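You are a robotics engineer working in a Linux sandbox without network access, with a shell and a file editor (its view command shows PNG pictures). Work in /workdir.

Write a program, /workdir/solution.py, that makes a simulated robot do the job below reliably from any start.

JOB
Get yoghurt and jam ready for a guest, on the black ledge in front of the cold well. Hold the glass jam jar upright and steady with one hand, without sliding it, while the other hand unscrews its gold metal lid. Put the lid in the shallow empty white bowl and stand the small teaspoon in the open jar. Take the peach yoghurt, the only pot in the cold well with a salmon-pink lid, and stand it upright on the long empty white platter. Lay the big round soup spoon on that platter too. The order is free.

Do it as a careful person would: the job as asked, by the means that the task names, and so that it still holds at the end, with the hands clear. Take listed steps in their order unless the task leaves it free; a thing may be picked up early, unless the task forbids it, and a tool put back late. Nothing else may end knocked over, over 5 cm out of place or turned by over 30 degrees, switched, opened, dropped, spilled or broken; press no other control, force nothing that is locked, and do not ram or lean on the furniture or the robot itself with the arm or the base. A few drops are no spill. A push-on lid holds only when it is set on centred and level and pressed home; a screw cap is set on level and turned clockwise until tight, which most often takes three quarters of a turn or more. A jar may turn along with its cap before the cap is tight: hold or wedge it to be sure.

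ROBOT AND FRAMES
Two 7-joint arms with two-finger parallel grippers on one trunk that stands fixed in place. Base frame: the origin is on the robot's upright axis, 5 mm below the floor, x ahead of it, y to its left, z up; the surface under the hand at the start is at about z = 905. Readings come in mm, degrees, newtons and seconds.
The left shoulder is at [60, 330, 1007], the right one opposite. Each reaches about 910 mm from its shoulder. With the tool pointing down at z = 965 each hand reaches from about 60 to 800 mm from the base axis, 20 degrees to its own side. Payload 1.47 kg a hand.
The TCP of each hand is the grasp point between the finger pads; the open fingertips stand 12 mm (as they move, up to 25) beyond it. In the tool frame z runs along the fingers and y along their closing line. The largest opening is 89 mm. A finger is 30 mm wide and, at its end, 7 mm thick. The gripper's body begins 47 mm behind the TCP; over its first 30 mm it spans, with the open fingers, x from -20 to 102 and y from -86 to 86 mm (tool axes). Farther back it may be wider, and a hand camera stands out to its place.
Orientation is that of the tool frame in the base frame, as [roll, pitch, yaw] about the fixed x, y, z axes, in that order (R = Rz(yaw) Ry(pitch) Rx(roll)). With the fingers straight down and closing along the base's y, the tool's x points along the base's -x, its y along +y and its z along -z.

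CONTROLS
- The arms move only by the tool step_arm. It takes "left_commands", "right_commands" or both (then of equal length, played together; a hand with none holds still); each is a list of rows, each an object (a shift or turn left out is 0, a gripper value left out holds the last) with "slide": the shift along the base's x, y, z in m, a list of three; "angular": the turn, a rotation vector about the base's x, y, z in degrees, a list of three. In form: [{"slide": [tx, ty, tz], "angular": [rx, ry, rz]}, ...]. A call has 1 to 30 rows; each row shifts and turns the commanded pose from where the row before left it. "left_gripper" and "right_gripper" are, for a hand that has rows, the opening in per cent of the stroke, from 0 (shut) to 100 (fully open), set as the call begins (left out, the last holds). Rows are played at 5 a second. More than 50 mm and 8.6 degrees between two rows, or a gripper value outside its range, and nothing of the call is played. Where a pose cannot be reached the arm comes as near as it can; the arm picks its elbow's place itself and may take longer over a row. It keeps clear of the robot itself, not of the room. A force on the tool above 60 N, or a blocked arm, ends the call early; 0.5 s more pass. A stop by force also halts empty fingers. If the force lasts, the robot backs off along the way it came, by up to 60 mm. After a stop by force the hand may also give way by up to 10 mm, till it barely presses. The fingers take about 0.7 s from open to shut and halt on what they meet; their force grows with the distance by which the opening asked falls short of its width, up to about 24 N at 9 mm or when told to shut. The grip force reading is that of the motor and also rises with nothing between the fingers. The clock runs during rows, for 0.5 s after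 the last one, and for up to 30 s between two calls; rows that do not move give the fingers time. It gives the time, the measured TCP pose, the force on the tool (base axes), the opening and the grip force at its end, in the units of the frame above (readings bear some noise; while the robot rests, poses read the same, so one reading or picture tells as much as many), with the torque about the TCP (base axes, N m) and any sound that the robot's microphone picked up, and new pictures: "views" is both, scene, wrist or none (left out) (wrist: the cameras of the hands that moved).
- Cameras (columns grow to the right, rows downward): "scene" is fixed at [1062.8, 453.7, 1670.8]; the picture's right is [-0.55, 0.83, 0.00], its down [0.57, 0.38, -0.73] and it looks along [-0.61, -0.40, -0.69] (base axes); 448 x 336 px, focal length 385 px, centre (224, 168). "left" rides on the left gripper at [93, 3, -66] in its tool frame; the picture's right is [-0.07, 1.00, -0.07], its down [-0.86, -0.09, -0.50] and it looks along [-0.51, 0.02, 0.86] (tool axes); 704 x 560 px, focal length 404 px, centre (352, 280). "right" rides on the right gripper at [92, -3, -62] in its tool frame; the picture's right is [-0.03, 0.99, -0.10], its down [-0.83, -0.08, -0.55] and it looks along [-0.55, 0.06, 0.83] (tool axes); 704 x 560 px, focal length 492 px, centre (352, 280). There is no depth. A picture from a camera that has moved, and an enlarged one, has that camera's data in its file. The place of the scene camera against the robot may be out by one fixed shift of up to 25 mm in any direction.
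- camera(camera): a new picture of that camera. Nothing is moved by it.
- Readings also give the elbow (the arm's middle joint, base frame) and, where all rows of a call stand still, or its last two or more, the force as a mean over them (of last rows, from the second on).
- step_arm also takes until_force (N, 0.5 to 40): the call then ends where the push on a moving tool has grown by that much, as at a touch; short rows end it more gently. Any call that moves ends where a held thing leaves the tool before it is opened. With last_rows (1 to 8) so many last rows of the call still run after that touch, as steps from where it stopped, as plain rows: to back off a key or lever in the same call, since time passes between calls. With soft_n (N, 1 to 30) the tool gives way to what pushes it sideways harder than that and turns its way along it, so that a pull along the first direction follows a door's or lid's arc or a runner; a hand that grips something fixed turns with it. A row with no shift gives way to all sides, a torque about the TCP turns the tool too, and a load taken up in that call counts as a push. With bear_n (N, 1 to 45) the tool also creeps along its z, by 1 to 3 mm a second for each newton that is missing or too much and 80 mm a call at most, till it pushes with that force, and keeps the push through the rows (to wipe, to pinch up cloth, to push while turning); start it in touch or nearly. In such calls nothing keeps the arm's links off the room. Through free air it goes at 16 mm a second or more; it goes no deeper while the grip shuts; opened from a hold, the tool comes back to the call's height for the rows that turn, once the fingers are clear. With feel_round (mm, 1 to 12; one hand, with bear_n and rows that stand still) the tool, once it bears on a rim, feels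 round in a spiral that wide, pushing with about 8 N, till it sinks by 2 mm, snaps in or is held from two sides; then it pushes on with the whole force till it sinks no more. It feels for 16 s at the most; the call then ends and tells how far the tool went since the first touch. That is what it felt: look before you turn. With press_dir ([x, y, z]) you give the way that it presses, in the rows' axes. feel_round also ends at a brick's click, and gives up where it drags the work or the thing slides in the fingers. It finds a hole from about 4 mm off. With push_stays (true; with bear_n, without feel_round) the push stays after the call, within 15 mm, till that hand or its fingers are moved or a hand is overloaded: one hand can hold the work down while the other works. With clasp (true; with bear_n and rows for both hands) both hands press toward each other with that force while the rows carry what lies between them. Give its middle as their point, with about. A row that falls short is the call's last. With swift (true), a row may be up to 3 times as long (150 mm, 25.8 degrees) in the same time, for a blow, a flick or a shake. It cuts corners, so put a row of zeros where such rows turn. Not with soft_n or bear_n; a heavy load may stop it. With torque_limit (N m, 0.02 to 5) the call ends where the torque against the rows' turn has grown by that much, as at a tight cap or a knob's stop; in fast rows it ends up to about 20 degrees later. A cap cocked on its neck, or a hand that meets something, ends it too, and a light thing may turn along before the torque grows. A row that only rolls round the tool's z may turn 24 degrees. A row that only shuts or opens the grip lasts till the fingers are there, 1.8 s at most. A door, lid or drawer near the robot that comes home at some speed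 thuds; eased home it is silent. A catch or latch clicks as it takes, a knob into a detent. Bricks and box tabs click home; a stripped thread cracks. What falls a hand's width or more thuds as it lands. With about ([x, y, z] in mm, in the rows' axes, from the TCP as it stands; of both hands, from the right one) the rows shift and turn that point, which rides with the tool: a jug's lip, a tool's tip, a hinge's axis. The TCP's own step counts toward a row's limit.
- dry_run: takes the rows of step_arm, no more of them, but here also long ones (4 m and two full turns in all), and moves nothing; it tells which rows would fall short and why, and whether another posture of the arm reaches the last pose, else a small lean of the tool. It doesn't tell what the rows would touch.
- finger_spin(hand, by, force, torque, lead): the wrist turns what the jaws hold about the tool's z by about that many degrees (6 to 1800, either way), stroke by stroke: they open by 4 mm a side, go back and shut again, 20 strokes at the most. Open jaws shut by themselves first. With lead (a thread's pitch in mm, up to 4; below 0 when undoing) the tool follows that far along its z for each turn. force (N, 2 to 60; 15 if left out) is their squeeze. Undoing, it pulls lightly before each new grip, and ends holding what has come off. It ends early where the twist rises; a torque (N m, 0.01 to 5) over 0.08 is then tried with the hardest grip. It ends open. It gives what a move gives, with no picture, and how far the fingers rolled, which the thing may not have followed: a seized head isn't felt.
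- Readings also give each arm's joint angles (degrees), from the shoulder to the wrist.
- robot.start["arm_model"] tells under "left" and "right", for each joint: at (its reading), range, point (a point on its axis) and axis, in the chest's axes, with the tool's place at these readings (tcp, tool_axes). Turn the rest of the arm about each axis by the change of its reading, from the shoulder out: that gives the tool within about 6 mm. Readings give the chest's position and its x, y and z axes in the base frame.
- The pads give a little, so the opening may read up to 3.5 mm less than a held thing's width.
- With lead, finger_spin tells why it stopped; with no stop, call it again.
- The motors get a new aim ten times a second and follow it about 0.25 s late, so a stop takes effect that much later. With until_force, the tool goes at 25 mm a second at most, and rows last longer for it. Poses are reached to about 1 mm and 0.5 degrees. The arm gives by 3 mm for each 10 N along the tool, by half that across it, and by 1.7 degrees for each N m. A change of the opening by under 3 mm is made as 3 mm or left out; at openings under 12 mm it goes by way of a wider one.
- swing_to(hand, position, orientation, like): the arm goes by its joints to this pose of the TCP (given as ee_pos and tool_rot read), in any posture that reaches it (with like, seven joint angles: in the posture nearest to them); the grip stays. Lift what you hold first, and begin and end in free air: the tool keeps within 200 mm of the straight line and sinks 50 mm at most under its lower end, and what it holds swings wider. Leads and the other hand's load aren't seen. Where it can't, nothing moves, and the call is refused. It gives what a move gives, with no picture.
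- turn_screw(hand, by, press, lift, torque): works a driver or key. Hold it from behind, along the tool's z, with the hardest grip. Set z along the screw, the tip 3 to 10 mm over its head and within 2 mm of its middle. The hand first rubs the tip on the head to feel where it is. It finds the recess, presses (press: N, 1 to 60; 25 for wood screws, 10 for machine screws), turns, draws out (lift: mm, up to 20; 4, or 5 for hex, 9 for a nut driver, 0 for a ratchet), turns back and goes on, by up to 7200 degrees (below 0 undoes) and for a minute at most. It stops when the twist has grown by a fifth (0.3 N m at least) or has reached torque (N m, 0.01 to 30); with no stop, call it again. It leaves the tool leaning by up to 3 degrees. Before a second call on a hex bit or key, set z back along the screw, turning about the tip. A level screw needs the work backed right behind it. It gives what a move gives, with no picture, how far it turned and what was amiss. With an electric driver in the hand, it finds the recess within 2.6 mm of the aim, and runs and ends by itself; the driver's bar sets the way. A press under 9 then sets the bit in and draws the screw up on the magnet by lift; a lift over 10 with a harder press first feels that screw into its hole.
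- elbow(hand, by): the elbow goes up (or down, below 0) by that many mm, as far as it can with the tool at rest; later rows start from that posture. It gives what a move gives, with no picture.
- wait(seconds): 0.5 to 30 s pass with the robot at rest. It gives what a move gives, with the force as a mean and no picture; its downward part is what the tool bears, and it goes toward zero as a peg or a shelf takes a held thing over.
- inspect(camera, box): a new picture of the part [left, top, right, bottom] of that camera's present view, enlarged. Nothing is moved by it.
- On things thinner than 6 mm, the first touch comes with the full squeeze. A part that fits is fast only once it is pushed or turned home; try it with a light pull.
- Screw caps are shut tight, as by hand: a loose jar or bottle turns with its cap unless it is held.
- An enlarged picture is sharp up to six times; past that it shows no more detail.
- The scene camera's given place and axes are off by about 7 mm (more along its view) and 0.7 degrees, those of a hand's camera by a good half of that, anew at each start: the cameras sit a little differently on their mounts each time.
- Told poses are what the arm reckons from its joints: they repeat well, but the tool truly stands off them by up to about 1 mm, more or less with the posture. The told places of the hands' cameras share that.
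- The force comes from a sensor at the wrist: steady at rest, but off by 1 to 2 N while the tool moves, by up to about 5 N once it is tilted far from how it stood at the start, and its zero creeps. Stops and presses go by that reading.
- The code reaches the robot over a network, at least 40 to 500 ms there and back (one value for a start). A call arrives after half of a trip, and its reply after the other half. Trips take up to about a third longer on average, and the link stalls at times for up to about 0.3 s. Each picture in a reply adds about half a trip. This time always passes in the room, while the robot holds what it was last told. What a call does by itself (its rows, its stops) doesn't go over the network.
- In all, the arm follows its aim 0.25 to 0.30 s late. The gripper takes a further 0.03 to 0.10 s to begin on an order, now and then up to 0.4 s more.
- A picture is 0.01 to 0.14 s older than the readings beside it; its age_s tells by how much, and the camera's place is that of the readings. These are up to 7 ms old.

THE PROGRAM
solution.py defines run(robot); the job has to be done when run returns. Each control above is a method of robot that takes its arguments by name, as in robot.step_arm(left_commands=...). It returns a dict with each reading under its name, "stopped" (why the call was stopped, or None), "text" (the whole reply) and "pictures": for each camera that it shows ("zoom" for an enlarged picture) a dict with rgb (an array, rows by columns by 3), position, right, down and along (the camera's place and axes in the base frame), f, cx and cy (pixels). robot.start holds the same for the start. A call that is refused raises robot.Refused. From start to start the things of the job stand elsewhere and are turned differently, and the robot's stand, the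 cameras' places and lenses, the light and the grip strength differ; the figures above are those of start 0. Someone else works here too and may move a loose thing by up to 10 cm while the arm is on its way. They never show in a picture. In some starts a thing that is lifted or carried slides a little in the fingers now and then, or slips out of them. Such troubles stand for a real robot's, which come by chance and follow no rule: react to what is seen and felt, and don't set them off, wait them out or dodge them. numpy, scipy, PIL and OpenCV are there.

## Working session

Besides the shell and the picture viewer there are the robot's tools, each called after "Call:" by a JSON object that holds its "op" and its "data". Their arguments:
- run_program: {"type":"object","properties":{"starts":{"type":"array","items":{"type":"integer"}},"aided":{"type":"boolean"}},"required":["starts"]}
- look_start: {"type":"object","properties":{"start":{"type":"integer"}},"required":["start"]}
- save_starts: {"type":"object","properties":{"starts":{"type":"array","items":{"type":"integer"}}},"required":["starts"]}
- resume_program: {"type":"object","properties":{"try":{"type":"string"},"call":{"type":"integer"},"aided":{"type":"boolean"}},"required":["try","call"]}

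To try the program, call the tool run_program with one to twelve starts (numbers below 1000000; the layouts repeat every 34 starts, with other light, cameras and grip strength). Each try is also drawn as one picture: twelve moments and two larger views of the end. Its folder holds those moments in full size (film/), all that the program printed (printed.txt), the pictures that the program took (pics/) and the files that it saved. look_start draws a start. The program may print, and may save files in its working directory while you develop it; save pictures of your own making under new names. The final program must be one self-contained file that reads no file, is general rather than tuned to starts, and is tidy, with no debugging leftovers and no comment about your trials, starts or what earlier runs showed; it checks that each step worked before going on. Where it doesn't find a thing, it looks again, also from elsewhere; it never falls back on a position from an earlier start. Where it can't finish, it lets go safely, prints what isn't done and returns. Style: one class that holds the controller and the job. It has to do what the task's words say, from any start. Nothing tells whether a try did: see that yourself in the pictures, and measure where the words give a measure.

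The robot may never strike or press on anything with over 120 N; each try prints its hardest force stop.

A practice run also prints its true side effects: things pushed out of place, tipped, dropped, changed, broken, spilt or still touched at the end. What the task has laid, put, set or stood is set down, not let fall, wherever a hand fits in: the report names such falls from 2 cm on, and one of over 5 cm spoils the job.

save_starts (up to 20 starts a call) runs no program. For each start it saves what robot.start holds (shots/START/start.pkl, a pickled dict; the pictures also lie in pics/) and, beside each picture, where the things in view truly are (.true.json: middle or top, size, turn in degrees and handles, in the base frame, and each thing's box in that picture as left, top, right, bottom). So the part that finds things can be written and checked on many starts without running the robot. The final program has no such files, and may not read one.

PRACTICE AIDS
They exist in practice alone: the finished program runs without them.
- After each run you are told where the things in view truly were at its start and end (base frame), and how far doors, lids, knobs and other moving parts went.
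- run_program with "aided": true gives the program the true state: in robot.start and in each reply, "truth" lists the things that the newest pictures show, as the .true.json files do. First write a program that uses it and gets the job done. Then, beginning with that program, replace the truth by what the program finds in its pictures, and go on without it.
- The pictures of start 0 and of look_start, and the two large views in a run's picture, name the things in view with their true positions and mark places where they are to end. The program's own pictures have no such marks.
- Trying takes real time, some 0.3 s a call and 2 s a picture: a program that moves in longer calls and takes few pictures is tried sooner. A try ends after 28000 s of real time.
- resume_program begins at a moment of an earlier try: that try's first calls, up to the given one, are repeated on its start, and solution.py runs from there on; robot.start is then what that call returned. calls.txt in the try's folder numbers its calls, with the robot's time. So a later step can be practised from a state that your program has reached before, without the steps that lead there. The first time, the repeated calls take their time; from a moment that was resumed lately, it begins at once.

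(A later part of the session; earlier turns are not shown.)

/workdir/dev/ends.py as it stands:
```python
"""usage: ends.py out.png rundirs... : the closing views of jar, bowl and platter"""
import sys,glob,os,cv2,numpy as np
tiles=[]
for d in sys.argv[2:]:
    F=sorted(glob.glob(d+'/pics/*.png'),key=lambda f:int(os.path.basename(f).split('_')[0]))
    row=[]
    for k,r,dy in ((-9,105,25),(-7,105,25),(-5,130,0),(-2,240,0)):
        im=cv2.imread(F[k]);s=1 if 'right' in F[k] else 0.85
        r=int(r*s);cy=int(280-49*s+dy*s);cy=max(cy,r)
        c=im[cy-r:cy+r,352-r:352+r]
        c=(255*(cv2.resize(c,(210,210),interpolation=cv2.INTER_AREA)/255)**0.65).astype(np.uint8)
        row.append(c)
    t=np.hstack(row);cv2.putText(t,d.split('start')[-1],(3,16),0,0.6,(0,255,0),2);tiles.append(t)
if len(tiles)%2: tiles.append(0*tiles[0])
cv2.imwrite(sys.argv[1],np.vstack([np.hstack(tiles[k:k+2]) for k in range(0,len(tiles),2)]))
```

View /tmp/m.png

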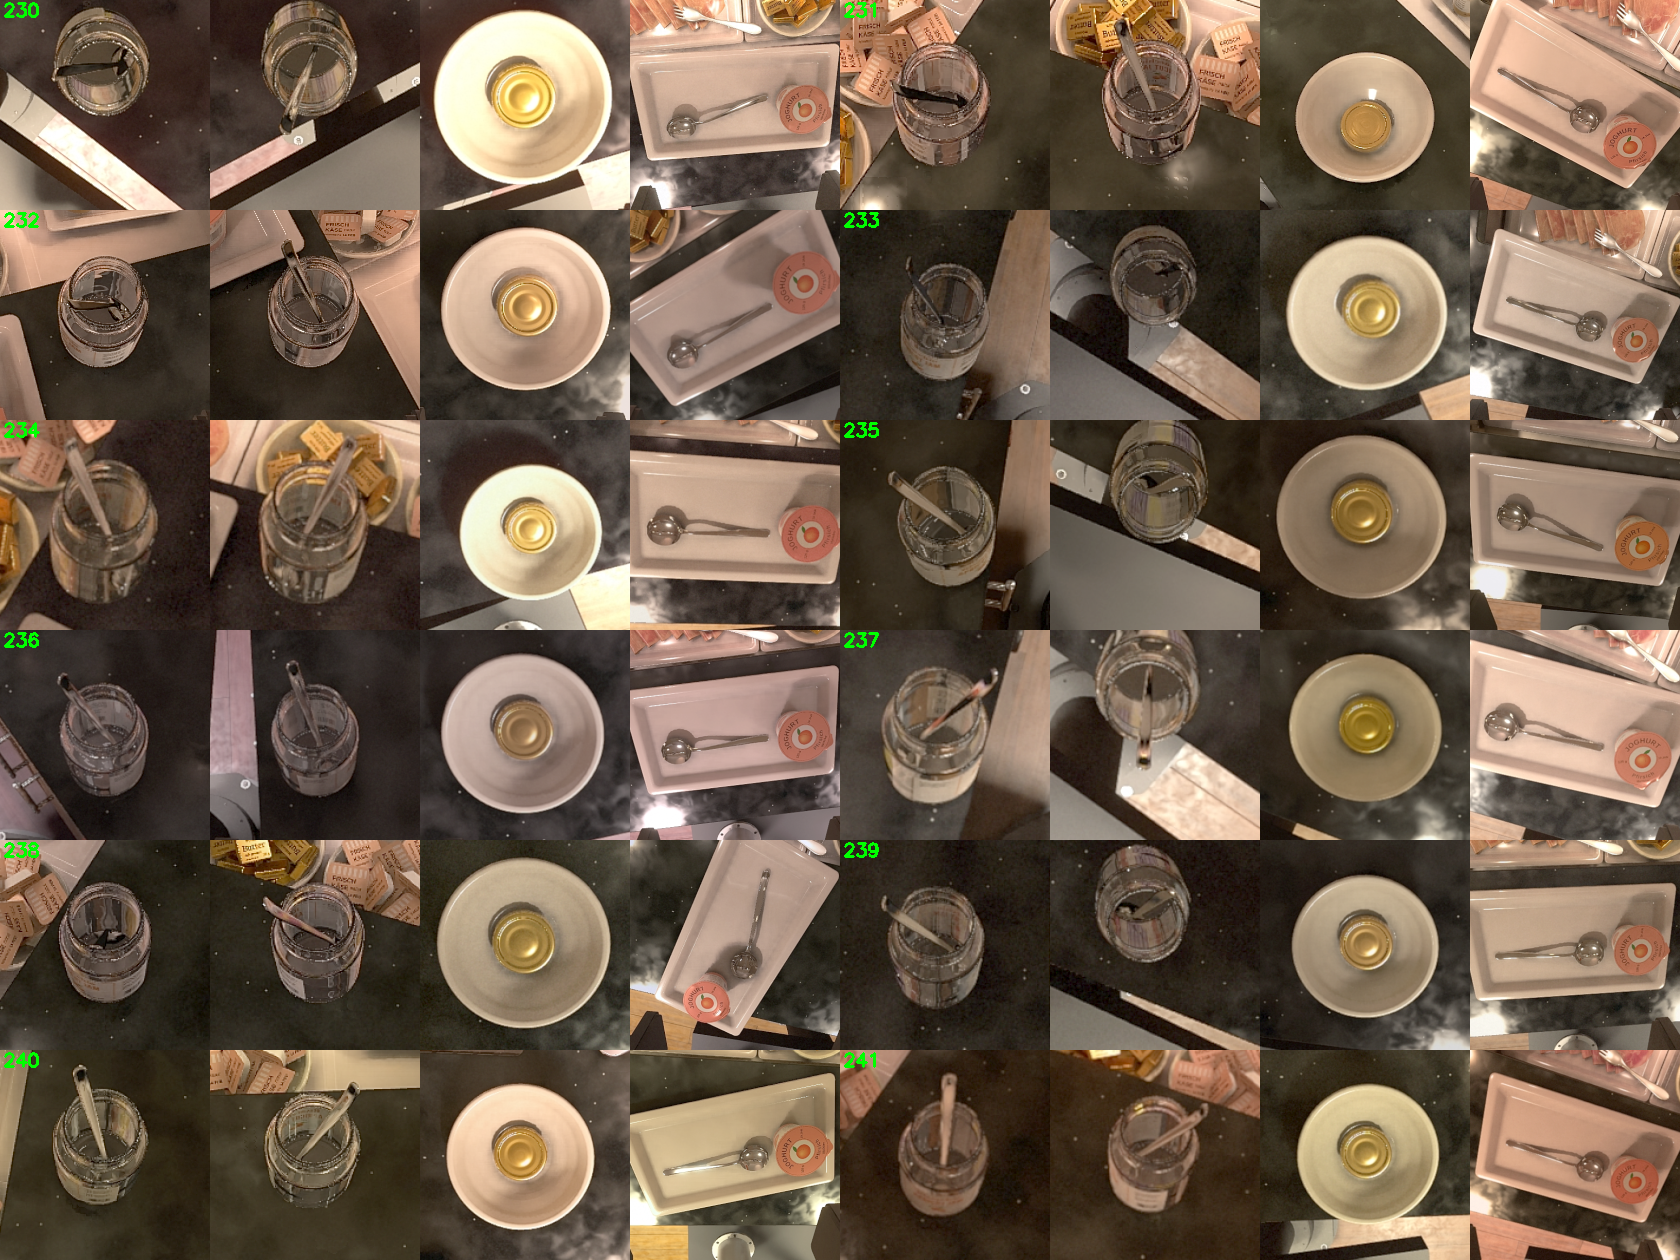

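Call:
{"op": "run_program", "data": {"starts": [242,243,245,246,248,250,252,254,256,258,261,263]}}

```text
start 242: the program ran to its end; ended at 1046 s after 685 calls; force stops 0; side effects: none; picture: runs/051_start242/film.png
truly, at the start (base frame, mm): apricot jam jar middle [505.0, -102.0, 948.0], turned 75.0 degrees; lid middle [505.0, -102.0, 996.0], turned 75.0 degrees; spare bowl top [513.0, -306.0, 902.0], turned 112.0 degrees; teaspoon middle [496.0, -478.0, 903.0], turned -29.0 degrees; peach yoghurt pot middle [735.0, -309.0, 799.0], turned -19.0 degrees; spare platter middle [494.0, 162.0, 907.0], turned -91.0 degrees; soup spoon middle [344.0, 35.0, 906.0], turned -97.0 degrees; spare bowl middle [513.0, -306.0, 921.0], turned 112.0 degrees; foil lid middle [647.0, 5.0, 822.0], its own corners [[627.0, 24.0, 815.0], [632.0, -21.0, 812.0], [667.0, -15.0, 828.0], [661.0, 28.0, 831.0]], 100% lying open; foil lid middle [648.0, -26.0, 828.0], its own corners [[623.0, -26.0, 813.0], [638.0, -43.0, 852.0], [672.0, -25.0, 843.0], [656.0, -9.0, 806.0]], 64% lying open; cream cheese portion middle [650.0, 5.0, 814.0], turned -81.0 degrees; cream cheese portion middle [650.0, -32.0, 824.0], turned -44.0 degrees; foil lid middle [627.0, -67.0, 824.0], its own corners [[599.0, -71.0, 826.0], [636.0, -96.0, 833.0], [656.0, -64.0, 822.0], [619.0, -41.0, 816.0]], 100% lying open; butter portion middle [660.0, 124.0, 817.0], turned -47.0 degrees; butter portion middle [665.0, 61.0, 810.0], turned -5.0 degrees; butter portion middle [651.0, 98.0, 798.0], turned 109.0 degrees
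truly, at the end (base frame, mm): apricot jam jar middle [505.0, -102.0, 948.0], turned 75.0 degrees; lid middle [512.0, -305.0, 909.0], turned 36.0 degrees; spare bowl top [513.0, -306.0, 902.0], turned 112.0 degrees; jam top [505.0, -102.0, 900.0], turned 75.0 degrees; peach yoghurt pot middle [490.0, 72.0, 933.0], turned -19.0 degrees; spare platter middle [502.0, 161.0, 907.0], turned -89.0 degrees; soup spoon middle [422.0, 45.0, 915.0], turned -115.0 degrees; kitchen scale tare button middle [605.0, -572.0, 915.0], slid to -0.0 (shut 0.0, open 2.0); spare bowl middle [513.0, -306.0, 921.0], turned 112.0 degrees; cereal bowl middle [577.0, -769.0, 930.0], turned -54.0 degrees
truly, parts that move: kitchen scale tare button slides from 0 (shut) to 2 (open) mm: -0 at the start, -0 to -0 on the way, -0 at the end; fridge thermostat turns from -75 (shut) to 75 (open) degrees: -25 at the start, -25 to -25 on the way, -25 at the end; fridge switch turns from -10 (shut) to 10 (open) degrees: 10 at the start, 10 to 10 on the way, 10 at the end
the soup spoon didn't get to the platter
the soup spoon slipped out of the left hand
the left hand got no clean hold of the soup spoon
the soup spoon didn't get to the platter
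the soup spoon slipped out of the left hand
the soup spoon didn't get to the platter
the soup spoon slipped out of the left hand
the soup spoon didn't get to the platter
the soup spoon slipped out of the left hand
no hand had a way to the handle of the soup spoon
no hand had a way to the handle of the soup spoon
no hand had a way to the handle of the soup spoon
the soup spoon isn't where it was
the left hand met something on its way to the soup spoon
not done: the soup spoon hasn't been brought to the platter

start 243: the program ran to its end; ended at 554 s after 328 calls; force stops 0; side effects: none; picture: runs/051_start243/film.png
truly, at the start (base frame, mm): apricot jam jar middle [354.0, -208.0, 948.0], turned 29.0 degrees; lid middle [354.0, -208.0, 997.0], turned 93.0 degrees; spare bowl top [366.0, -578.0, 902.0], turned -102.0 degrees; teaspoon middle [288.0, -386.0, 903.0], turned -18.0 degrees; jam top [354.0, -208.0, 900.0], turned 29.0 degrees; peach yoghurt pot middle [677.0, -382.0, 799.0], turned -25.0 degrees; spare platter middle [460.0, 61.0, 907.0], turned -97.0 degrees; soup spoon middle [335.0, 33.0, 906.0], turned -104.0 degrees; spare bowl middle [366.0, -578.0, 921.0], turned -102.0 degrees; kitchen scale tare button middle [496.0, -637.0, 915.0], slid to -0.0 (shut 0.0, open 2.0)
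truly, at the end (base frame, mm): apricot jam jar middle [354.0, -208.0, 948.0], turned 30.0 degrees; lid middle [367.0, -577.0, 909.0], turned -27.0 degrees; spare bowl top [366.0, -577.0, 902.0], turned -101.0 degrees; teaspoon middle [355.0, -207.0, 963.0], turned -95.0 degrees; jam top [354.0, -208.0, 900.0], turned 30.0 degrees; peach yoghurt pot middle [449.0, -30.0, 933.0], turned -10.0 degrees; spare platter middle [460.0, 61.0, 907.0], turned -97.0 degrees; soup spoon middle [450.0, 97.0, 910.0], turned -98.0 degrees; spare bowl middle [366.0, -577.0, 921.0], turned -101.0 degrees; kitchen scale tare button middle [496.0, -637.0, 915.0], slid to -0.0 (shut 0.0, open 2.0); side plate middle [504.0, 748.0, 937.0], turned -102.0 degrees; side plate middle [504.0, 748.0, 931.0], turned -107.0 degrees; side plate middle [504.0, 748.0, 925.0], turned -95.0 degrees; side plate middle [504.0, 748.0, 919.0], turned -95.0 degrees; side plate middle [504.0, 748.0, 912.0], turned -101.0 degrees; side plate middle [504.0, 748.0, 906.0], turned -115.0 degrees
truly, parts that move: kitchen scale tare button slides from 0 (shut) to 2 (open) mm: -0 at the start, -0 to -0 on the way, -0 at the end; fridge thermostat turns from -75 (shut) to 75 (open) degrees: -25 at the start, -25 to -25 on the way, -25 at the end; fridge switch turns from -10 (shut) to 10 (open) degrees: 10 at the start, 10 to 10 on the way, 10 at the end
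all is served

start 245: the program ran to its end; ended at 609 s after 397 calls; force stops 0; side effects: none; picture: runs/051_start245/film.png
truly, at the start (base frame, mm): apricot jam jar middle [524.0, 191.0, 952.0], turned 24.0 degrees; lid middle [524.0, 191.0, 1001.0], turned 45.0 degrees; spare bowl top [536.0, 22.0, 907.0], turned 0.0 degrees; teaspoon middle [360.0, 143.0, 908.0], turned -70.0 degrees; jam top [524.0, 191.0, 905.0], turned 24.0 degrees; peach yoghurt pot middle [772.0, -247.0, 804.0], turned -19.0 degrees; spare platter middle [512.0, 421.0, 911.0], turned -91.0 degrees; soup spoon middle [365.0, 399.0, 910.0], turned -90.0 degrees; cooling switch middle [342.0, 461.0, 793.0], turned to 10.0 degrees (shut -10.0, open 10.0); cold well thermostat middle [333.0, 376.0, 791.0], turned to -25.0 degrees (shut -75.0, open 75.0); spare bowl middle [536.0, 22.0, 926.0], turned 0.0 degrees; canopy light switch middle [343.0, 536.0, 793.0], turned to 10.0 degrees (shut -10.0, open 10.0); fridge switch middle [334.0, -59.0, 793.0], turned to 10.0 degrees (shut -10.0, open 10.0); fridge thermostat middle [326.0, -144.0, 791.0], turned to -25.0 degrees (shut -75.0, open 75.0)
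truly, at the end (base frame, mm): apricot jam jar middle [524.0, 191.0, 952.0], turned 24.0 degrees; lid middle [537.0, 20.0, 914.0], turned 4.0 degrees; spare bowl top [536.0, 21.0, 907.0], turned 0.0 degrees; teaspoon middle [525.0, 191.0, 968.0], turned -177.0 degrees; jam top [524.0, 191.0, 905.0], turned 24.0 degrees; peach yoghurt pot middle [511.0, 329.0, 938.0], turned -18.0 degrees; spare platter middle [512.0, 421.0, 911.0], turned -91.0 degrees; soup spoon middle [498.0, 457.0, 914.0], turned -91.0 degrees; foil lid middle [510.0, 327.0, 971.0], its own corners [[479.0, 312.0, 971.0], [528.0, 296.0, 971.0], [543.0, 345.0, 971.0], [494.0, 361.0, 971.0]], 100% lying open; side plate middle [451.0, 852.0, 942.0], turned -55.0 degrees; side plate middle [451.0, 852.0, 935.0], turned -60.0 degrees; side plate middle [451.0, 852.0, 929.0], turned -48.0 degrees; side plate middle [451.0, 852.0, 923.0], turned -47.0 degrees; side plate middle [451.0, 853.0, 917.0], turned -54.0 degrees; side plate middle [451.0, 852.0, 911.0], turned -68.0 degrees
truly, parts that move: cooling switch turns from -10 (shut) to 10 (open) degrees: 10 at the start, 10 to 10 on the way, 10 at the end; cold well thermostat turns from -75 (shut) to 75 (open) degrees: -25 at the start, -25 to -25 on the way, -25 at the end; canopy light switch turns from -10 (shut) to 10 (open) degrees: 10 at the start, 10 to 10 on the way, 10 at the end; fridge switch turns from -10 (shut) to 10 (open) degrees: 10 at the start, 10 to 10 on the way, 10 at the end; fridge thermostat turns from -75 (shut) to 75 (open) degrees: -25 at the start, -25 to -25 on the way, -25 at the end; kitchen scale tare button slides from 0 (shut) to 2 (open) mm: -0 at the start, -0 to -0 on the way, -0 at the end
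the teaspoon isn't where it was
all is served

start 246: the program ran to its end; ended at 478 s after 320 calls; force stops 0; side effects: none; picture: runs/051_start246/film.png
truly, at the start (base frame, mm): apricot jam jar middle [469.0, -286.0, 951.0], turned -24.0 degrees; lid middle [469.0, -286.0, 1000.0], turned 5.0 degrees; spare bowl top [438.0, -513.0, 906.0], turned 14.0 degrees; teaspoon middle [322.0, -290.0, 907.0], turned 85.0 degrees; jam top [469.0, -286.0, 904.0], turned -24.0 degrees; peach yoghurt pot middle [715.0, -349.0, 803.0], turned -23.0 degrees; spare platter middle [476.0, 14.0, 910.0], turned -95.0 degrees; soup spoon middle [337.0, -27.0, 909.0], turned -92.0 degrees; spare bowl middle [438.0, -513.0, 925.0], turned 14.0 degrees; fridge switch middle [292.0, -129.0, 793.0], turned to 10.0 degrees (shut -10.0, open 10.0); kitchen scale tare button middle [548.0, -641.0, 919.0], slid to -0.0 (shut 0.0, open 2.0); fridge thermostat middle [277.0, -213.0, 790.0], turned to -25.0 degrees (shut -75.0, open 75.0)
truly, at the end (base frame, mm): apricot jam jar middle [469.0, -286.0, 951.0], turned -24.0 degrees; lid middle [439.0, -513.0, 913.0], turned -34.0 degrees; spare bowl top [438.0, -513.0, 906.0], turned 14.0 degrees; jam top [469.0, -286.0, 904.0], turned -24.0 degrees; peach yoghurt pot middle [467.0, -77.0, 937.0], turned -23.0 degrees; spare platter middle [476.0, 14.0, 910.0], turned -95.0 degrees; soup spoon middle [464.0, 52.0, 913.0], turned -96.0 degrees; spare bowl middle [438.0, -513.0, 925.0], turned 14.0 degrees
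truly, parts that move: fridge switch turns from -10 (shut) to 10 (open) degrees: 10 at the start, 10 to 10 on the way, 10 at the end; kitchen scale tare button slides from 0 (shut) to 2 (open) mm: -0 at the start, -0 to -0 on the way, -0 at the end; fridge thermostat turns from -75 (shut) to 75 (open) degrees: -25 at the start, -25 to -25 on the way, -25 at the end; glass cupboard drawer slides from 0 (shut) to 475 (open) mm: 0 at the start, 0 to 0 on the way, 0 at the end
all is served

start 248: the program ran to its end; ended at 505 s after 326 calls; force stops 0; side effects: none; picture: runs/051_start248/film.png
truly, at the start (base frame, mm): apricot jam jar middle [380.0, -273.0, 955.0], turned 28.0 degrees; lid middle [380.0, -273.0, 1003.0], turned 28.0 degrees; spare bowl top [411.0, -463.0, 910.0], turned 3.0 degrees; teaspoon middle [293.0, -376.0, 911.0], turned -94.0 degrees; jam top [380.0, -273.0, 908.0], turned 28.0 degrees; peach yoghurt pot middle [686.0, -334.0, 807.0], turned -22.0 degrees; spare platter middle [470.0, 104.0, 914.0], turned 88.0 degrees; soup spoon middle [314.0, -27.0, 913.0], turned -102.0 degrees; spare bowl middle [411.0, -463.0, 929.0], turned 3.0 degrees; kitchen scale tare button middle [555.0, -613.0, 923.0], slid to -0.0 (shut 0.0, open 2.0); foil lid middle [591.0, -87.0, 831.0], its own corners [[562.0, -89.0, 833.0], [598.0, -116.0, 841.0], [619.0, -85.0, 830.0], [584.0, -60.0, 823.0]], 100% lying open; foil lid middle [613.0, -46.0, 836.0], its own corners [[589.0, -46.0, 820.0], [603.0, -63.0, 860.0], [638.0, -47.0, 851.0], [622.0, -30.0, 813.0]], 64% lying open; foil lid middle [614.0, -16.0, 829.0], its own corners [[595.0, 4.0, 823.0], [598.0, -41.0, 820.0], [633.0, -36.0, 836.0], [629.0, 7.0, 838.0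]], 100% lying open; cream cheese portion middle [615.0, -53.0, 831.0], turned -47.0 degrees; fridge switch middle [259.0, -124.0, 797.0], turned to 10.0 degrees (shut -10.0, open 10.0); foil lid middle [620.0, -86.0, 832.0], its own corners [[609.0, -100.0, 854.0], [635.0, -64.0, 848.0], [632.0, -72.0, 810.0], [607.0, -107.0, 817.0]], 21% lying open
truly, at the end (base frame, mm): apricot jam jar middle [380.0, -274.0, 955.0], turned 28.0 degrees; lid middle [410.0, -465.0, 917.0], turned -12.0 degrees; spare bowl top [411.0, -464.0, 910.0], turned 4.0 degrees; jam top [380.0, -274.0, 908.0], turned 28.0 degrees; peach yoghurt pot middle [466.0, 12.0, 941.0], turned -7.0 degrees; spare platter middle [470.0, 104.0, 914.0], turned 88.0 degrees; soup spoon middle [457.0, 140.0, 917.0], turned -107.0 degrees; spare bowl middle [411.0, -464.0, 929.0], turned 4.0 degrees; kitchen scale tare button middle [555.0, -613.0, 923.0], slid to -0.0 (shut 0.0, open 2.0)
truly, parts that move: kitchen scale tare button slides from 0 (shut) to 2 (open) mm: -0 at the start, -0 to -0 on the way, -0 at the end; fridge switch turns from -10 (shut) to 10 (open) degrees: 10 at the start, 10 to 10 on the way, 10 at the end; fridge thermostat turns from -75 (shut) to 75 (open) degrees: -25 at the start, -25 to -25 on the way, -25 at the end; glass cupboard drawer slides from 0 (shut) to 475 (open) mm: 0 at the start, 0 to 0 on the way, 0 at the end
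all is served

start 250: the program ran to its end; ended at 502 s after 327 calls; force stops 0; side effects: none; picture: runs/051_start250/film.png
truly, at the start (base frame, mm): apricot jam jar middle [530.0, 96.0, 948.0], turned 44.0 degrees; lid middle [530.0, 96.0, 996.0], turned 44.0 degrees; spare bowl top [523.0, -459.0, 903.0], turned -58.0 degrees; teaspoon middle [555.0, -236.0, 904.0], turned 52.0 degrees; jam top [530.0, 96.0, 901.0], turned 44.0 degrees; peach yoghurt pot middle [807.0, -225.0, 800.0], turned -13.0 degrees; spare platter middle [503.0, 371.0, 907.0], turned -82.0 degrees; soup spoon middle [360.0, 249.0, 906.0], turned -79.0 degrees; fridge thermostat middle [352.0, -167.0, 787.0], turned to -25.0 degrees (shut -75.0, open 75.0); fridge switch middle [352.0, -82.0, 789.0], turned to 10.0 degrees (shut -10.0, open 10.0); spare bowl middle [523.0, -459.0, 922.0], turned -58.0 degrees
truly, at the end (base frame, mm): apricot jam jar middle [530.0, 96.0, 948.0], turned 43.0 degrees; lid middle [525.0, -456.0, 910.0], turned 3.0 degrees; spare bowl top [523.0, -458.0, 903.0], turned -57.0 degrees; teaspoon middle [531.0, 96.0, 964.0], turned 167.0 degrees; peach yoghurt pot middle [520.0, 291.0, 934.0], turned -5.0 degrees; spare platter middle [503.0, 371.0, 907.0], turned -82.0 degrees; soup spoon middle [483.0, 404.0, 910.0], turned -82.0 degrees; spare bowl middle [523.0, -458.0, 922.0], turned -57.0 degrees; foil lid middle [520.0, 289.0, 967.0], its own corners [[492.0, 268.0, 967.0], [544.0, 264.0, 967.0], [548.0, 315.0, 967.0], [497.0, 319.0, 967.0]], 100% lying open
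truly, parts that move: fridge thermostat turns from -75 (shut) to 75 (open) degrees: -25 at the start, -25 to -25 on the way, -25 at the end; fridge switch turns from -10 (shut) to 10 (open) degrees: 10 at the start, 10 to 10 on the way, 10 at the end; kitchen scale tare button slides from 0 (shut) to 2 (open) mm: -0 at the start, -0 to -0 on the way, -0 at the end
all is served

start 252: the program ran to its end; ended at 661 s after 442 calls; force stops 0; side effects: none; picture: runs/051_start252/film.png
truly, at the start (base frame, mm): apricot jam jar middle [426.0, 191.0, 946.0], turned -175.0 degrees; lid middle [426.0, 191.0, 995.0], turned -97.0 degrees; spare bowl top [468.0, -332.0, 900.0], turned 62.0 degrees; teaspoon middle [320.0, -271.0, 902.0], turned -120.0 degrees; jam top [426.0, 191.0, 898.0], turned -175.0 degrees; peach yoghurt pot middle [702.0, -317.0, 797.0], turned -23.0 degrees; spare platter middle [525.0, 411.0, 905.0], turned -99.0 degrees; soup spoon middle [344.0, 256.0, 904.0], turned -90.0 degrees; spare bowl middle [468.0, -332.0, 919.0], turned 62.0 degrees; fridge switch middle [278.0, -101.0, 787.0], turned to 10.0 degrees (shut -10.0, open 10.0); fridge thermostat middle [263.0, -185.0, 785.0], turned to -25.0 degrees (shut -75.0, open 75.0); foil lid middle [610.0, -69.0, 822.0], its own corners [[582.0, -71.0, 824.0], [617.0, -98.0, 831.0], [639.0, -67.0, 820.0], [604.0, -42.0, 814.0]], 100% lying open; cold well thermostat middle [307.0, 333.0, 785.0], turned to -25.0 degrees (shut -75.0, open 75.0); foil lid middle [634.0, -29.0, 826.0], its own corners [[609.0, -28.0, 811.0], [623.0, -45.0, 850.0], [658.0, -29.0, 841.0], [643.0, -13.0, 804.0]], 64% lying open; foil lid middle [640.0, -69.0, 823.0], its own corners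 [[628.0, -83.0, 845.0], [655.0, -47.0, 839.0], [652.0, -55.0, 801.0], [626.0, -89.0, 808.0]], 21% lying open
truly, at the end (base frame, mm): apricot jam jar middle [426.0, 191.0, 946.0], turned -175.0 degrees; lid middle [469.0, -333.0, 907.0], turned 148.0 degrees; spare bowl top [468.0, -333.0, 900.0], turned 62.0 degrees; teaspoon middle [428.0, 192.0, 962.0], turned -110.0 degrees; peach yoghurt pot middle [511.0, 321.0, 931.0], turned -36.0 degrees; spare platter middle [525.0, 411.0, 905.0], turned -99.0 degrees; soup spoon middle [514.0, 448.0, 908.0], turned -84.0 degrees; spare bowl middle [468.0, -333.0, 919.0], turned 62.0 degrees; foil lid middle [510.0, 319.0, 965.0], its own corners [[475.0, 315.0, 965.0], [517.0, 285.0, 965.0], [547.0, 326.0, 965.0], [505.0, 357.0, 965.0]], 100% lying open; side plate middle [485.0, 805.0, 935.0], turned -100.0 degrees; side plate middle [485.0, 805.0, 929.0], turned -105.0 degrees; side plate middle [485.0, 805.0, 923.0], turned -93.0 degrees; kitchen scale middle [584.0, -562.0, 903.0], turned -107.0 degrees; side plate middle [485.0, 805.0, 917.0], turned -92.0 degrees; side plate middle [485.0, 805.0, 911.0], turned -99.0 degrees; side plate middle [485.0, 805.0, 904.0], turned -113.0 degrees
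truly, parts that move: fridge switch turns from -10 (shut) to 10 (open) degrees: 10 at the start, 10 to 10 on the way, 10 at the end; fridge thermostat turns from -75 (shut) to 75 (open) degrees: -25 at the start, -25 to -25 on the way, -25 at the end; cold well thermostat turns from -75 (shut) to 75 (open) degrees: -25 at the start, -25 to -25 on the way, -25 at the end; kitchen scale tare button slides from 0 (shut) to 2 (open) mm: -0 at the start, -0 to -0 on the way, -0 at the end
the right hand met something on its way to the teaspoon
the teaspoon isn't where it was
all is served

start 254: the program ran to its end; ended at 547 s after 327 calls; force stops 0; side effects: none; picture: runs/051_start254/film.png
truly, at the start (base frame, mm): apricot jam jar middle [388.0, -251.0, 958.0], turned 62.0 degrees; lid middle [388.0, -251.0, 1007.0], turned 127.0 degrees; spare bowl top [451.0, -515.0, 913.0], turned -83.0 degrees; teaspoon middle [375.0, -385.0, 914.0], turned -5.0 degrees; jam top [388.0, -251.0, 911.0], turned 62.0 degrees; peach yoghurt pot middle [724.0, -346.0, 810.0], turned -23.0 degrees; spare platter middle [481.0, -15.0, 917.0], turned -95.0 degrees; soup spoon middle [336.0, -83.0, 916.0], turned 94.0 degrees; spare bowl middle [451.0, -515.0, 932.0], turned -83.0 degrees; fridge switch middle [300.0, -129.0, 800.0], turned to 10.0 degrees (shut -10.0, open 10.0); foil lid middle [632.0, -98.0, 834.0], its own corners [[604.0, -99.0, 836.0], [639.0, -127.0, 843.0], [661.0, -96.0, 833.0], [626.0, -71.0, 826.0]], 100% lying open; foil lid middle [655.0, -57.0, 838.0], its own corners [[631.0, -56.0, 823.0], [645.0, -74.0, 863.0], [680.0, -58.0, 854.0], [665.0, -41.0, 816.0]], 64% lying open; foil lid middle [657.0, -27.0, 832.0],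 its own corners [[638.0, -6.0, 826.0], [640.0, -52.0, 823.0], [676.0, -48.0, 839.0], [672.0, -4.0, 841.0]], 100% lying open; cream cheese portion middle [658.0, -64.0, 834.0], turned -48.0 degrees; foil lid middle [662.0, -97.0, 835.0], its own corners [[650.0, -111.0, 857.0], [677.0, -75.0, 851.0], [674.0, -83.0, 813.0], [648.0, -118.0, 820.0]], 21% lying open; fridge thermostat middle [285.0, -213.0, 797.0], turned to -25.0 degrees (shut -75.0, open 75.0)
truly, at the end (base frame, mm): apricot jam jar middle [388.0, -251.0, 958.0], turned 63.0 degrees; lid middle [452.0, -515.0, 920.0], turned 7.0 degrees; spare bowl top [451.0, -515.0, 913.0], turned -82.0 degrees; teaspoon middle [388.0, -249.0, 974.0], turned -97.0 degrees; jam top [388.0, -251.0, 911.0], turned 63.0 degrees; peach yoghurt pot middle [475.0, -106.0, 944.0], turned -25.0 degrees; spare platter middle [481.0, -15.0, 917.0], turned -95.0 degrees; soup spoon middle [469.0, 21.0, 920.0], turned 100.0 degrees; spare bowl middle [451.0, -515.0, 932.0], turned -82.0 degrees
truly, parts that move: fridge switch turns from -10 (shut) to 10 (open) degrees: 10 at the start, 10 to 10 on the way, 10 at the end; fridge thermostat turns from -75 (shut) to 75 (open) degrees: -25 at the start, -25 to -25 on the way, -25 at the end; kitchen scale tare button slides from 0 (shut) to 2 (open) mm: -0 at the start, -0 to -0 on the way, -0 at the end; glass cupboard drawer slides from 0 (shut) to 475 (open) mm: 0 at the start, 0 to 0 on the way, 0 at the end
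all is served

start 256: the program ran to its end; ended at 492 s after 326 calls; force stops 0; side effects: none; picture: runs/051_start256/film.png
truly, at the start (base frame, mm): apricot jam jar middle [350.0, -227.0, 948.0], turned 99.0 degrees; lid middle [350.0, -227.0, 996.0], turned 100.0 degrees; spare bowl top [317.0, -562.0, 903.0], turned 17.0 degrees; teaspoon middle [447.0, -341.0, 904.0], turned 73.0 degrees; jam top [350.0, -227.0, 901.0], turned 99.0 degrees; peach yoghurt pot middle [683.0, -337.0, 800.0], turned -22.0 degrees; spare platter middle [420.0, 267.0, 907.0], turned -75.0 degrees; soup spoon middle [343.0, -61.0, 906.0], turned -89.0 degrees; spare bowl middle [317.0, -562.0, 922.0], turned 17.0 degrees; kitchen scale tare button middle [497.0, -636.0, 916.0], slid to -0.0 (shut 0.0, open 2.0); fridge switch middle [255.0, -128.0, 789.0], turned to 10.0 degrees (shut -10.0, open 10.0); fridge thermostat middle [242.0, -212.0, 787.0], turned to -25.0 degrees (shut -75.0, open 75.0); kitchen scale middle [598.0, -617.0, 906.0], turned -112.0 degrees; foil lid middle [586.0, -90.0, 824.0], its own corners [[558.0, -93.0, 826.0], [594.0, -119.0, 833.0], [615.0, -88.0, 822.0], [579.0, -63.0, 816.0]], 100% lying open; foil lid middle [609.0, -49.0, 828.0], its own corners [[585.0, -49.0, 813.0], [599.0, -66.0, 852.0], [633.0, -50.0, 843.0], [618.0, -33.0, 806.0]], 64% lying open; foil lid middle [610.0, -19.0, 822.0], its own corners [[591.0, 1.0, 816.0], [593.0, -44.0, 813.0], [629.0, -40.0, 829.0], [625.0, 4.0, 831.0]], 100% lying open
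truly, at the end (base frame, mm): apricot jam jar middle [350.0, -227.0, 948.0], turned 99.0 degrees; lid middle [317.0, -561.0, 910.0], turned 60.0 degrees; spare bowl top [318.0, -563.0, 903.0], turned 17.0 degrees; teaspoon middle [349.0, -228.0, 964.0], turned 69.0 degrees; jam top [350.0, -227.0, 901.0], turned 99.0 degrees; peach yoghurt pot middle [442.0, 178.0, 934.0], turned -67.0 degrees; spare platter middle [420.0, 267.0, 907.0], turned -75.0 degrees; soup spoon middle [396.0, 298.0, 910.0], turned -90.0 degrees; spare bowl middle [318.0, -563.0, 922.0], turned 17.0 degrees; cereal bowl middle [508.0, -808.0, 929.0], turned -51.0 degrees; kitchen scale middle [598.0, -617.0, 906.0], turned -112.0 degrees
truly, parts that move: kitchen scale tare button slides from 0 (shut) to 2 (open) mm: -0 at the start, -0 to -0 on the way, -0 at the end; fridge switch turns from -10 (shut) to 10 (open) degrees: 10 at the start, 10 to 10 on the way, 10 at the end; fridge thermostat turns from -75 (shut) to 75 (open) degrees: -25 at the start, -25 to -25 on the way, -25 at the end
all is served

start 258: the program ran to its end; ended at 577 s after 367 calls; force stops 0; side effects: none; picture: runs/051_start258/film.png
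truly, at the start (base frame, mm): apricot jam jar middle [544.0, -41.0, 942.0], turned 82.0 degrees; lid middle [544.0, -41.0, 990.0], turned 82.0 degrees; spare bowl top [445.0, -177.0, 897.0], turned 89.0 degrees; teaspoon middle [460.0, 65.0, 898.0], turned -89.0 degrees; jam top [544.0, -41.0, 895.0], turned 82.0 degrees; peach yoghurt pot middle [711.0, -346.0, 794.0], turned -25.0 degrees; spare platter middle [516.0, 314.0, 901.0], turned -97.0 degrees; soup spoon middle [384.0, 290.0, 900.0], turned -106.0 degrees; spare bowl middle [445.0, -177.0, 916.0], turned 89.0 degrees
truly, at the end (base frame, mm): apricot jam jar middle [544.0, -41.0, 942.0], turned 82.0 degrees; lid middle [445.0, -179.0, 904.0], turned 42.0 degrees; spare bowl top [445.0, -178.0, 897.0], turned 89.0 degrees; teaspoon middle [545.0, -42.0, 958.0], turned 117.0 degrees; jam top [544.0, -41.0, 895.0], turned 82.0 degrees; peach yoghurt pot middle [504.0, 222.0, 928.0], turned -10.0 degrees; spare platter middle [516.0, 314.0, 901.0], turned -97.0 degrees; soup spoon middle [506.0, 350.0, 904.0], turned -97.0 degrees; side plate middle [499.0, 722.0, 932.0], turned -110.0 degrees; side plate middle [499.0, 723.0, 925.0], turned -115.0 degrees; side plate middle [499.0, 722.0, 919.0], turned -104.0 degrees; side plate middle [499.0, 722.0, 913.0], turned -103.0 degrees; side plate middle [499.0, 723.0, 907.0], turned -109.0 degrees; side plate middle [499.0, 722.0, 901.0], turned -123.0 degrees; kitchen scale middle [610.0, -645.0, 900.0], turned -95.0 degrees; cereal bowl middle [563.0, -791.0, 926.0], turned -97.0 degrees
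truly, parts that move: kitchen scale tare button slides from 0 (shut) to 2 (open) mm: -0 at the start, -0 to -0 on the way, -0 at the end
the teaspoon isn't where it was
all is served

start 261: the program ran to its end; ended at 562 s after 378 calls; force stops 0; side effects: none; picture: runs/051_start261/film.png
truly, at the start (base frame, mm): apricot jam jar middle [371.0, 214.0, 951.0], turned -120.0 degrees; lid middle [371.0, 214.0, 1000.0], turned -87.0 degrees; spare bowl top [546.0, -266.0, 906.0], turned -4.0 degrees; teaspoon middle [423.0, 43.0, 907.0], turned 118.0 degrees; peach yoghurt pot middle [789.0, -175.0, 803.0], turned -15.0 degrees; spare platter middle [486.0, 446.0, 910.0], turned -87.0 degrees; soup spoon middle [356.0, 386.0, 909.0], turned -99.0 degrees; fridge switch middle [339.0, -18.0, 792.0], turned to 10.0 degrees (shut -10.0, open 10.0); fridge thermostat middle [336.0, -103.0, 790.0], turned to -25.0 degrees (shut -75.0, open 75.0)
truly, at the end (base frame, mm): apricot jam jar middle [370.0, 215.0, 951.0], turned -118.0 degrees; lid middle [546.0, -265.0, 913.0], turned 160.0 degrees; spare bowl top [546.0, -266.0, 906.0], turned -4.0 degrees; teaspoon middle [370.0, 214.0, 967.0], turned 79.0 degrees; peach yoghurt pot middle [489.0, 354.0, 937.0], turned -15.0 degrees; spare platter middle [486.0, 446.0, 910.0], turned -87.0 degrees; soup spoon middle [471.0, 481.0, 913.0], turned -102.0 degrees; foil lid middle [489.0, 352.0, 970.0], its own corners [[458.0, 336.0, 970.0], [508.0, 322.0, 970.0], [521.0, 372.0, 970.0], [471.0, 385.0, 970.0]], 100% lying open; cold well thermostat middle [309.0, 416.0, 790.0], turned to -25.0 degrees (shut -75.0, open 75.0); side plate middle [365.0, 917.0, 941.0], turned -92.0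 degrees; side plate middle [365.0, 917.0, 934.0], turned -97.0 degrees; side plate middle [365.0, 917.0, 928.0], turned -85.0 degrees
truly, parts that move: fridge switch turns from -10 (shut) to 10 (open) degrees: 10 at the start, 10 to 10 on the way, 10 at the end; fridge thermostat turns from -75 (shut) to 75 (open) degrees: -25 at the start, -25 to -25 on the way, -25 at the end; kitchen scale tare button slides from 0 (shut) to 2 (open) mm: -0 at the start, -0 to -0 on the way, -0 at the end; glass cupboard drawer slides from 0 (shut) to 475 (open) mm: 0 at the start, 0 to 0 on the way, 0 at the end; cold well thermostat turns from -75 (shut) to 75 (open) degrees: -25 at the start, -25 to -25 on the way, -25 at the end; cooling switch turns from -10 (shut) to 10 (open) degrees: 10 at the start, 10 to 10 on the way, 10 at the end; canopy light switch turns from -10 (shut) to 10 (open) degrees: 10 at the start, 10 to 10 on the way, 10 at the end
all is served

start 263: the program ran to its end; ended at 595 s after 367 calls; force stops 0; side effects: none; picture: runs/051_start263/film.png
truly, at the start (base frame, mm): apricot jam jar middle [488.0, -280.0, 952.0], turned -133.0 degrees; lid middle [488.0, -280.0, 1000.0], turned -133.0 degrees; spare bowl top [517.0, -450.0, 906.0], turned -157.0 degrees; teaspoon middle [371.0, -235.0, 907.0], turned 94.0 degrees; jam top [488.0, -280.0, 904.0], turned -133.0 degrees; peach yoghurt pot middle [786.0, -271.0, 803.0], turned -19.0 degrees; spare platter middle [536.0, 27.0, 911.0], turned -92.0 degrees; soup spoon middle [380.0, 179.0, 909.0], turned -90.0 degrees; spare bowl middle [517.0, -450.0, 925.0], turned -157.0 degrees; fridge switch middle [347.0, -87.0, 793.0], turned to 10.0 degrees (shut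 -10.0, open 10.0); kitchen scale tare button middle [670.0, -475.0, 919.0], slid to -0.0 (shut 0.0, open 2.0); fridge thermostat middle [339.0, -172.0, 790.0], turned to -25.0 degrees (shut -75.0, open 75.0)
truly, at the end (base frame, mm): apricot jam jar middle [487.0, -281.0, 952.0], turned -134.0 degrees; lid middle [518.0, -450.0, 913.0], turned -174.0 degrees; spare bowl top [518.0, -450.0, 906.0], turned -157.0 degrees; jam top [487.0, -281.0, 904.0], turned -134.0 degrees; peach yoghurt pot middle [532.0, -67.0, 937.0], turned -4.0 degrees; spare platter middle [536.0, 27.0, 911.0], turned -92.0 degrees; soup spoon middle [522.0, 63.0, 913.0], turned -93.0 degrees; spare bowl middle [518.0, -450.0, 925.0], turned -157.0 degrees
truly, parts that move: fridge switch turns from -10 (shut) to 10 (open) degrees: 10 at the start, 10 to 10 on the way, 10 at the end; kitchen scale tare button slides from 0 (shut) to 2 (open) mm: -0 at the start, -0 to -0 on the way, -0 at the end; fridge thermostat turns from -75 (shut) to 75 (open) degrees: -25 at the start, -25 to -25 on the way, -25 at the end
the teaspoon isn't where it was
all is served
```

```bash
cd /workdir && cmp solution.py bak/final_050.py && echo same && python3 dev/ends.py /tmp/m.png runs/051_* && ls runs | tail -15
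```

```text
same
050_start239
050_start240
050_start241
051_start242
051_start243
051_start245
051_start246
051_start248
051_start250
051_start252
051_start254
051_start256
051_start258
051_start261
051_start263
```

View /tmp/m.png

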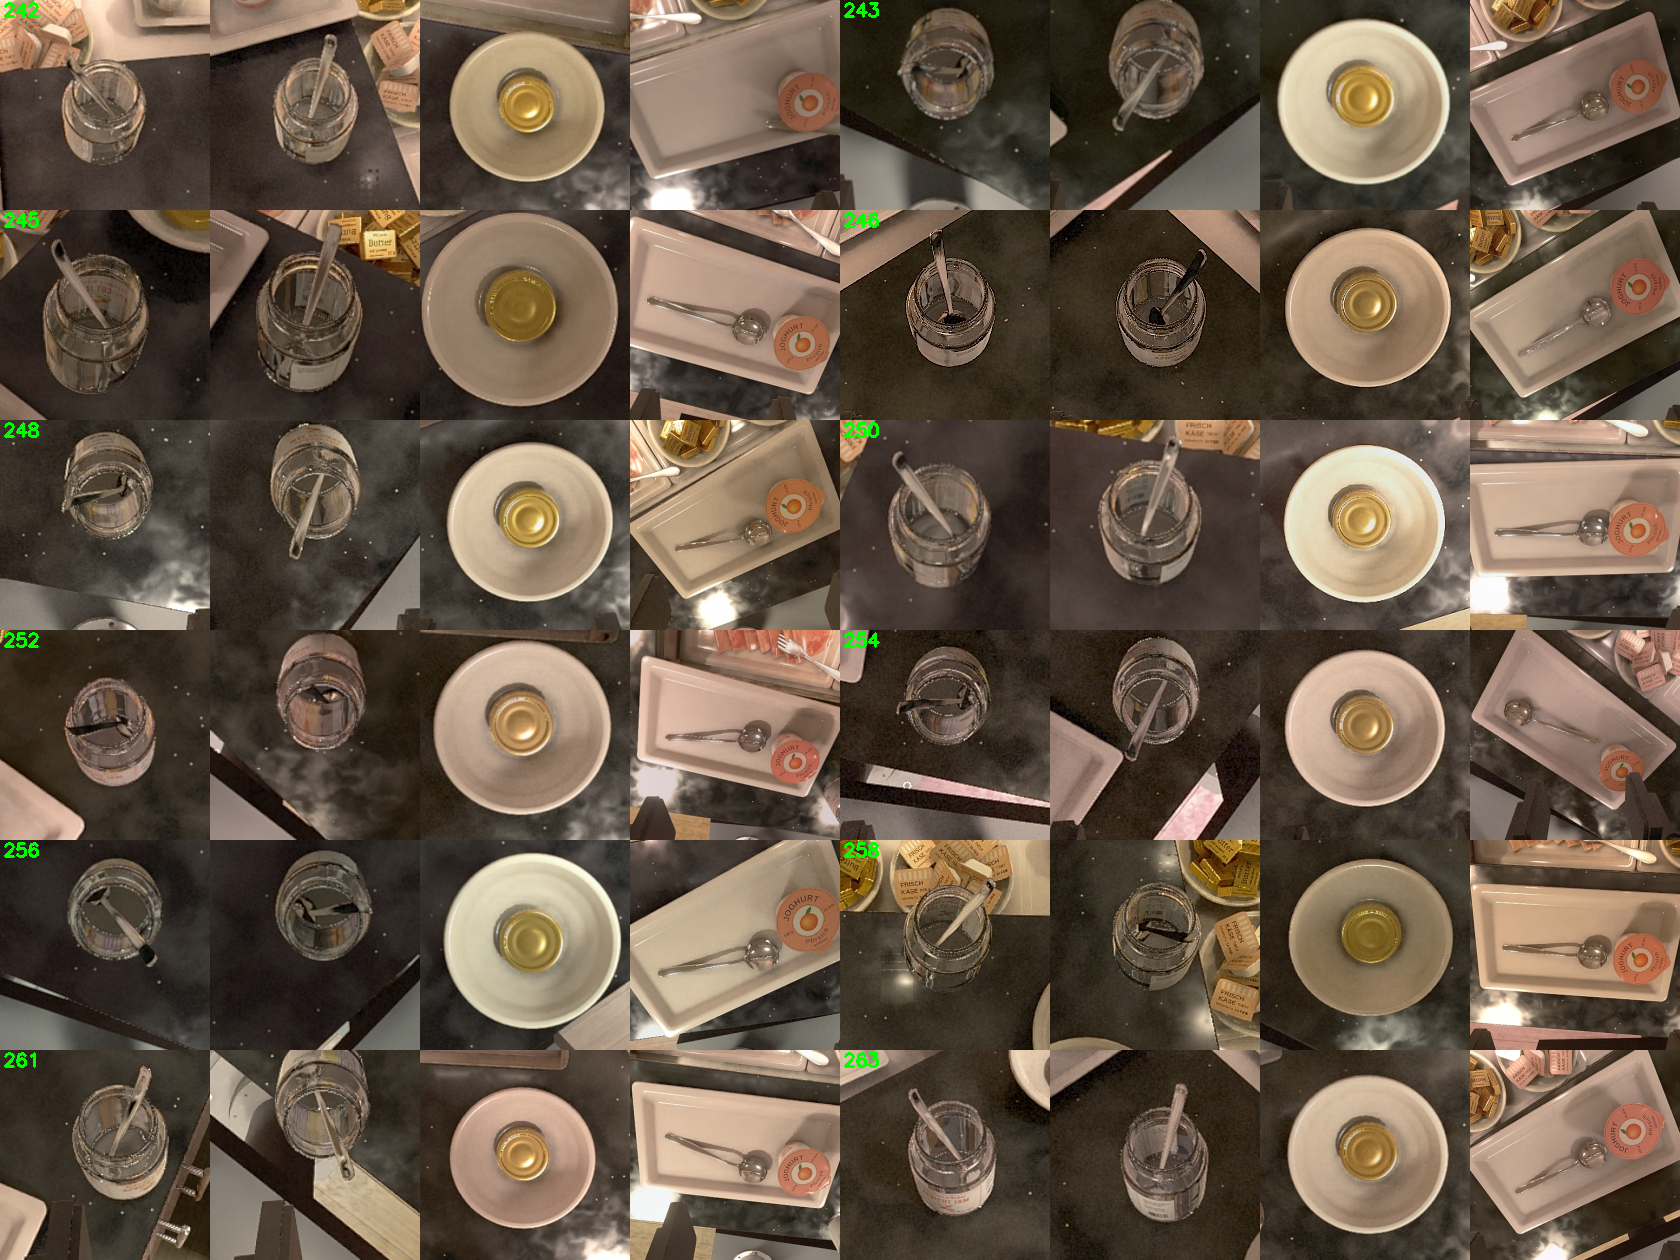

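```bash
cd /workdir && for d in runs/050_* runs/051_*; do echo "== $d: $(tr '\n' '|' < $d/printed.txt | cut -c1-700)"; done; ls runs/051_start242; grep -nE "open\(|pickle|truth|imwrite|np\.save|start [0-9]+|trial" solution.py | head
```

```text
== runs/050_start230: the left hand met something on its way to the soup spoon|all is served|
== runs/050_start231: the soup spoon isn't where it was|all is served|
== runs/050_start232: all is served|
== runs/050_start233: the lid didn't get to the bowl|the lid slipped out of the right hand|all is served|
== runs/050_start234: all is served|
== runs/050_start235: all is served|
== runs/050_start236: all is served|
== runs/050_start237: all is served|
== runs/050_start238: all is served|
== runs/050_start239: all is served|
== runs/050_start240: all is served|
== runs/050_start241: the soup spoon isn't where it was|all is served|
== runs/051_start242: the soup spoon didn't get to the platter|the soup spoon slipped out of the left hand|the left hand got no clean hold of the soup spoon|the soup spoon didn't get to the platter|the soup spoon slipped out of the left hand|the soup spoon didn't get to the platter|the soup spoon slipped out of the left hand|the soup spoon didn't get to the platter|the soup spoon slipped out of the left hand|no hand had a way to the handle of the soup spoon|no hand had a way to the handle of the soup spoon|no hand had a way to the handle of the soup spoon|the soup spoon isn't where it was|the left hand met something on its way to the soup spoon|not done: the soup spoon hasn't been brought to the platter|
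== runs/051_start243: all is served|
== runs/051_start245: the teaspoon isn't where it was|all is served|
== runs/051_start246: all is served|
== runs/051_start248: all is served|
== runs/051_start250: all is served|
== runs/051_start252: the right hand met something on its way to the teaspoon|the teaspoon isn't where it was|all is served|
== runs/051_start254: all is served|
== runs/051_start256: all is served|
== runs/051_start258: the teaspoon isn't where it was|all is served|
== runs/051_start261: all is served|
== runs/051_start263: the teaspoon isn't where it was|all is served|
calls.txt
film
film.png
pics
printed.txt
solution.py
```

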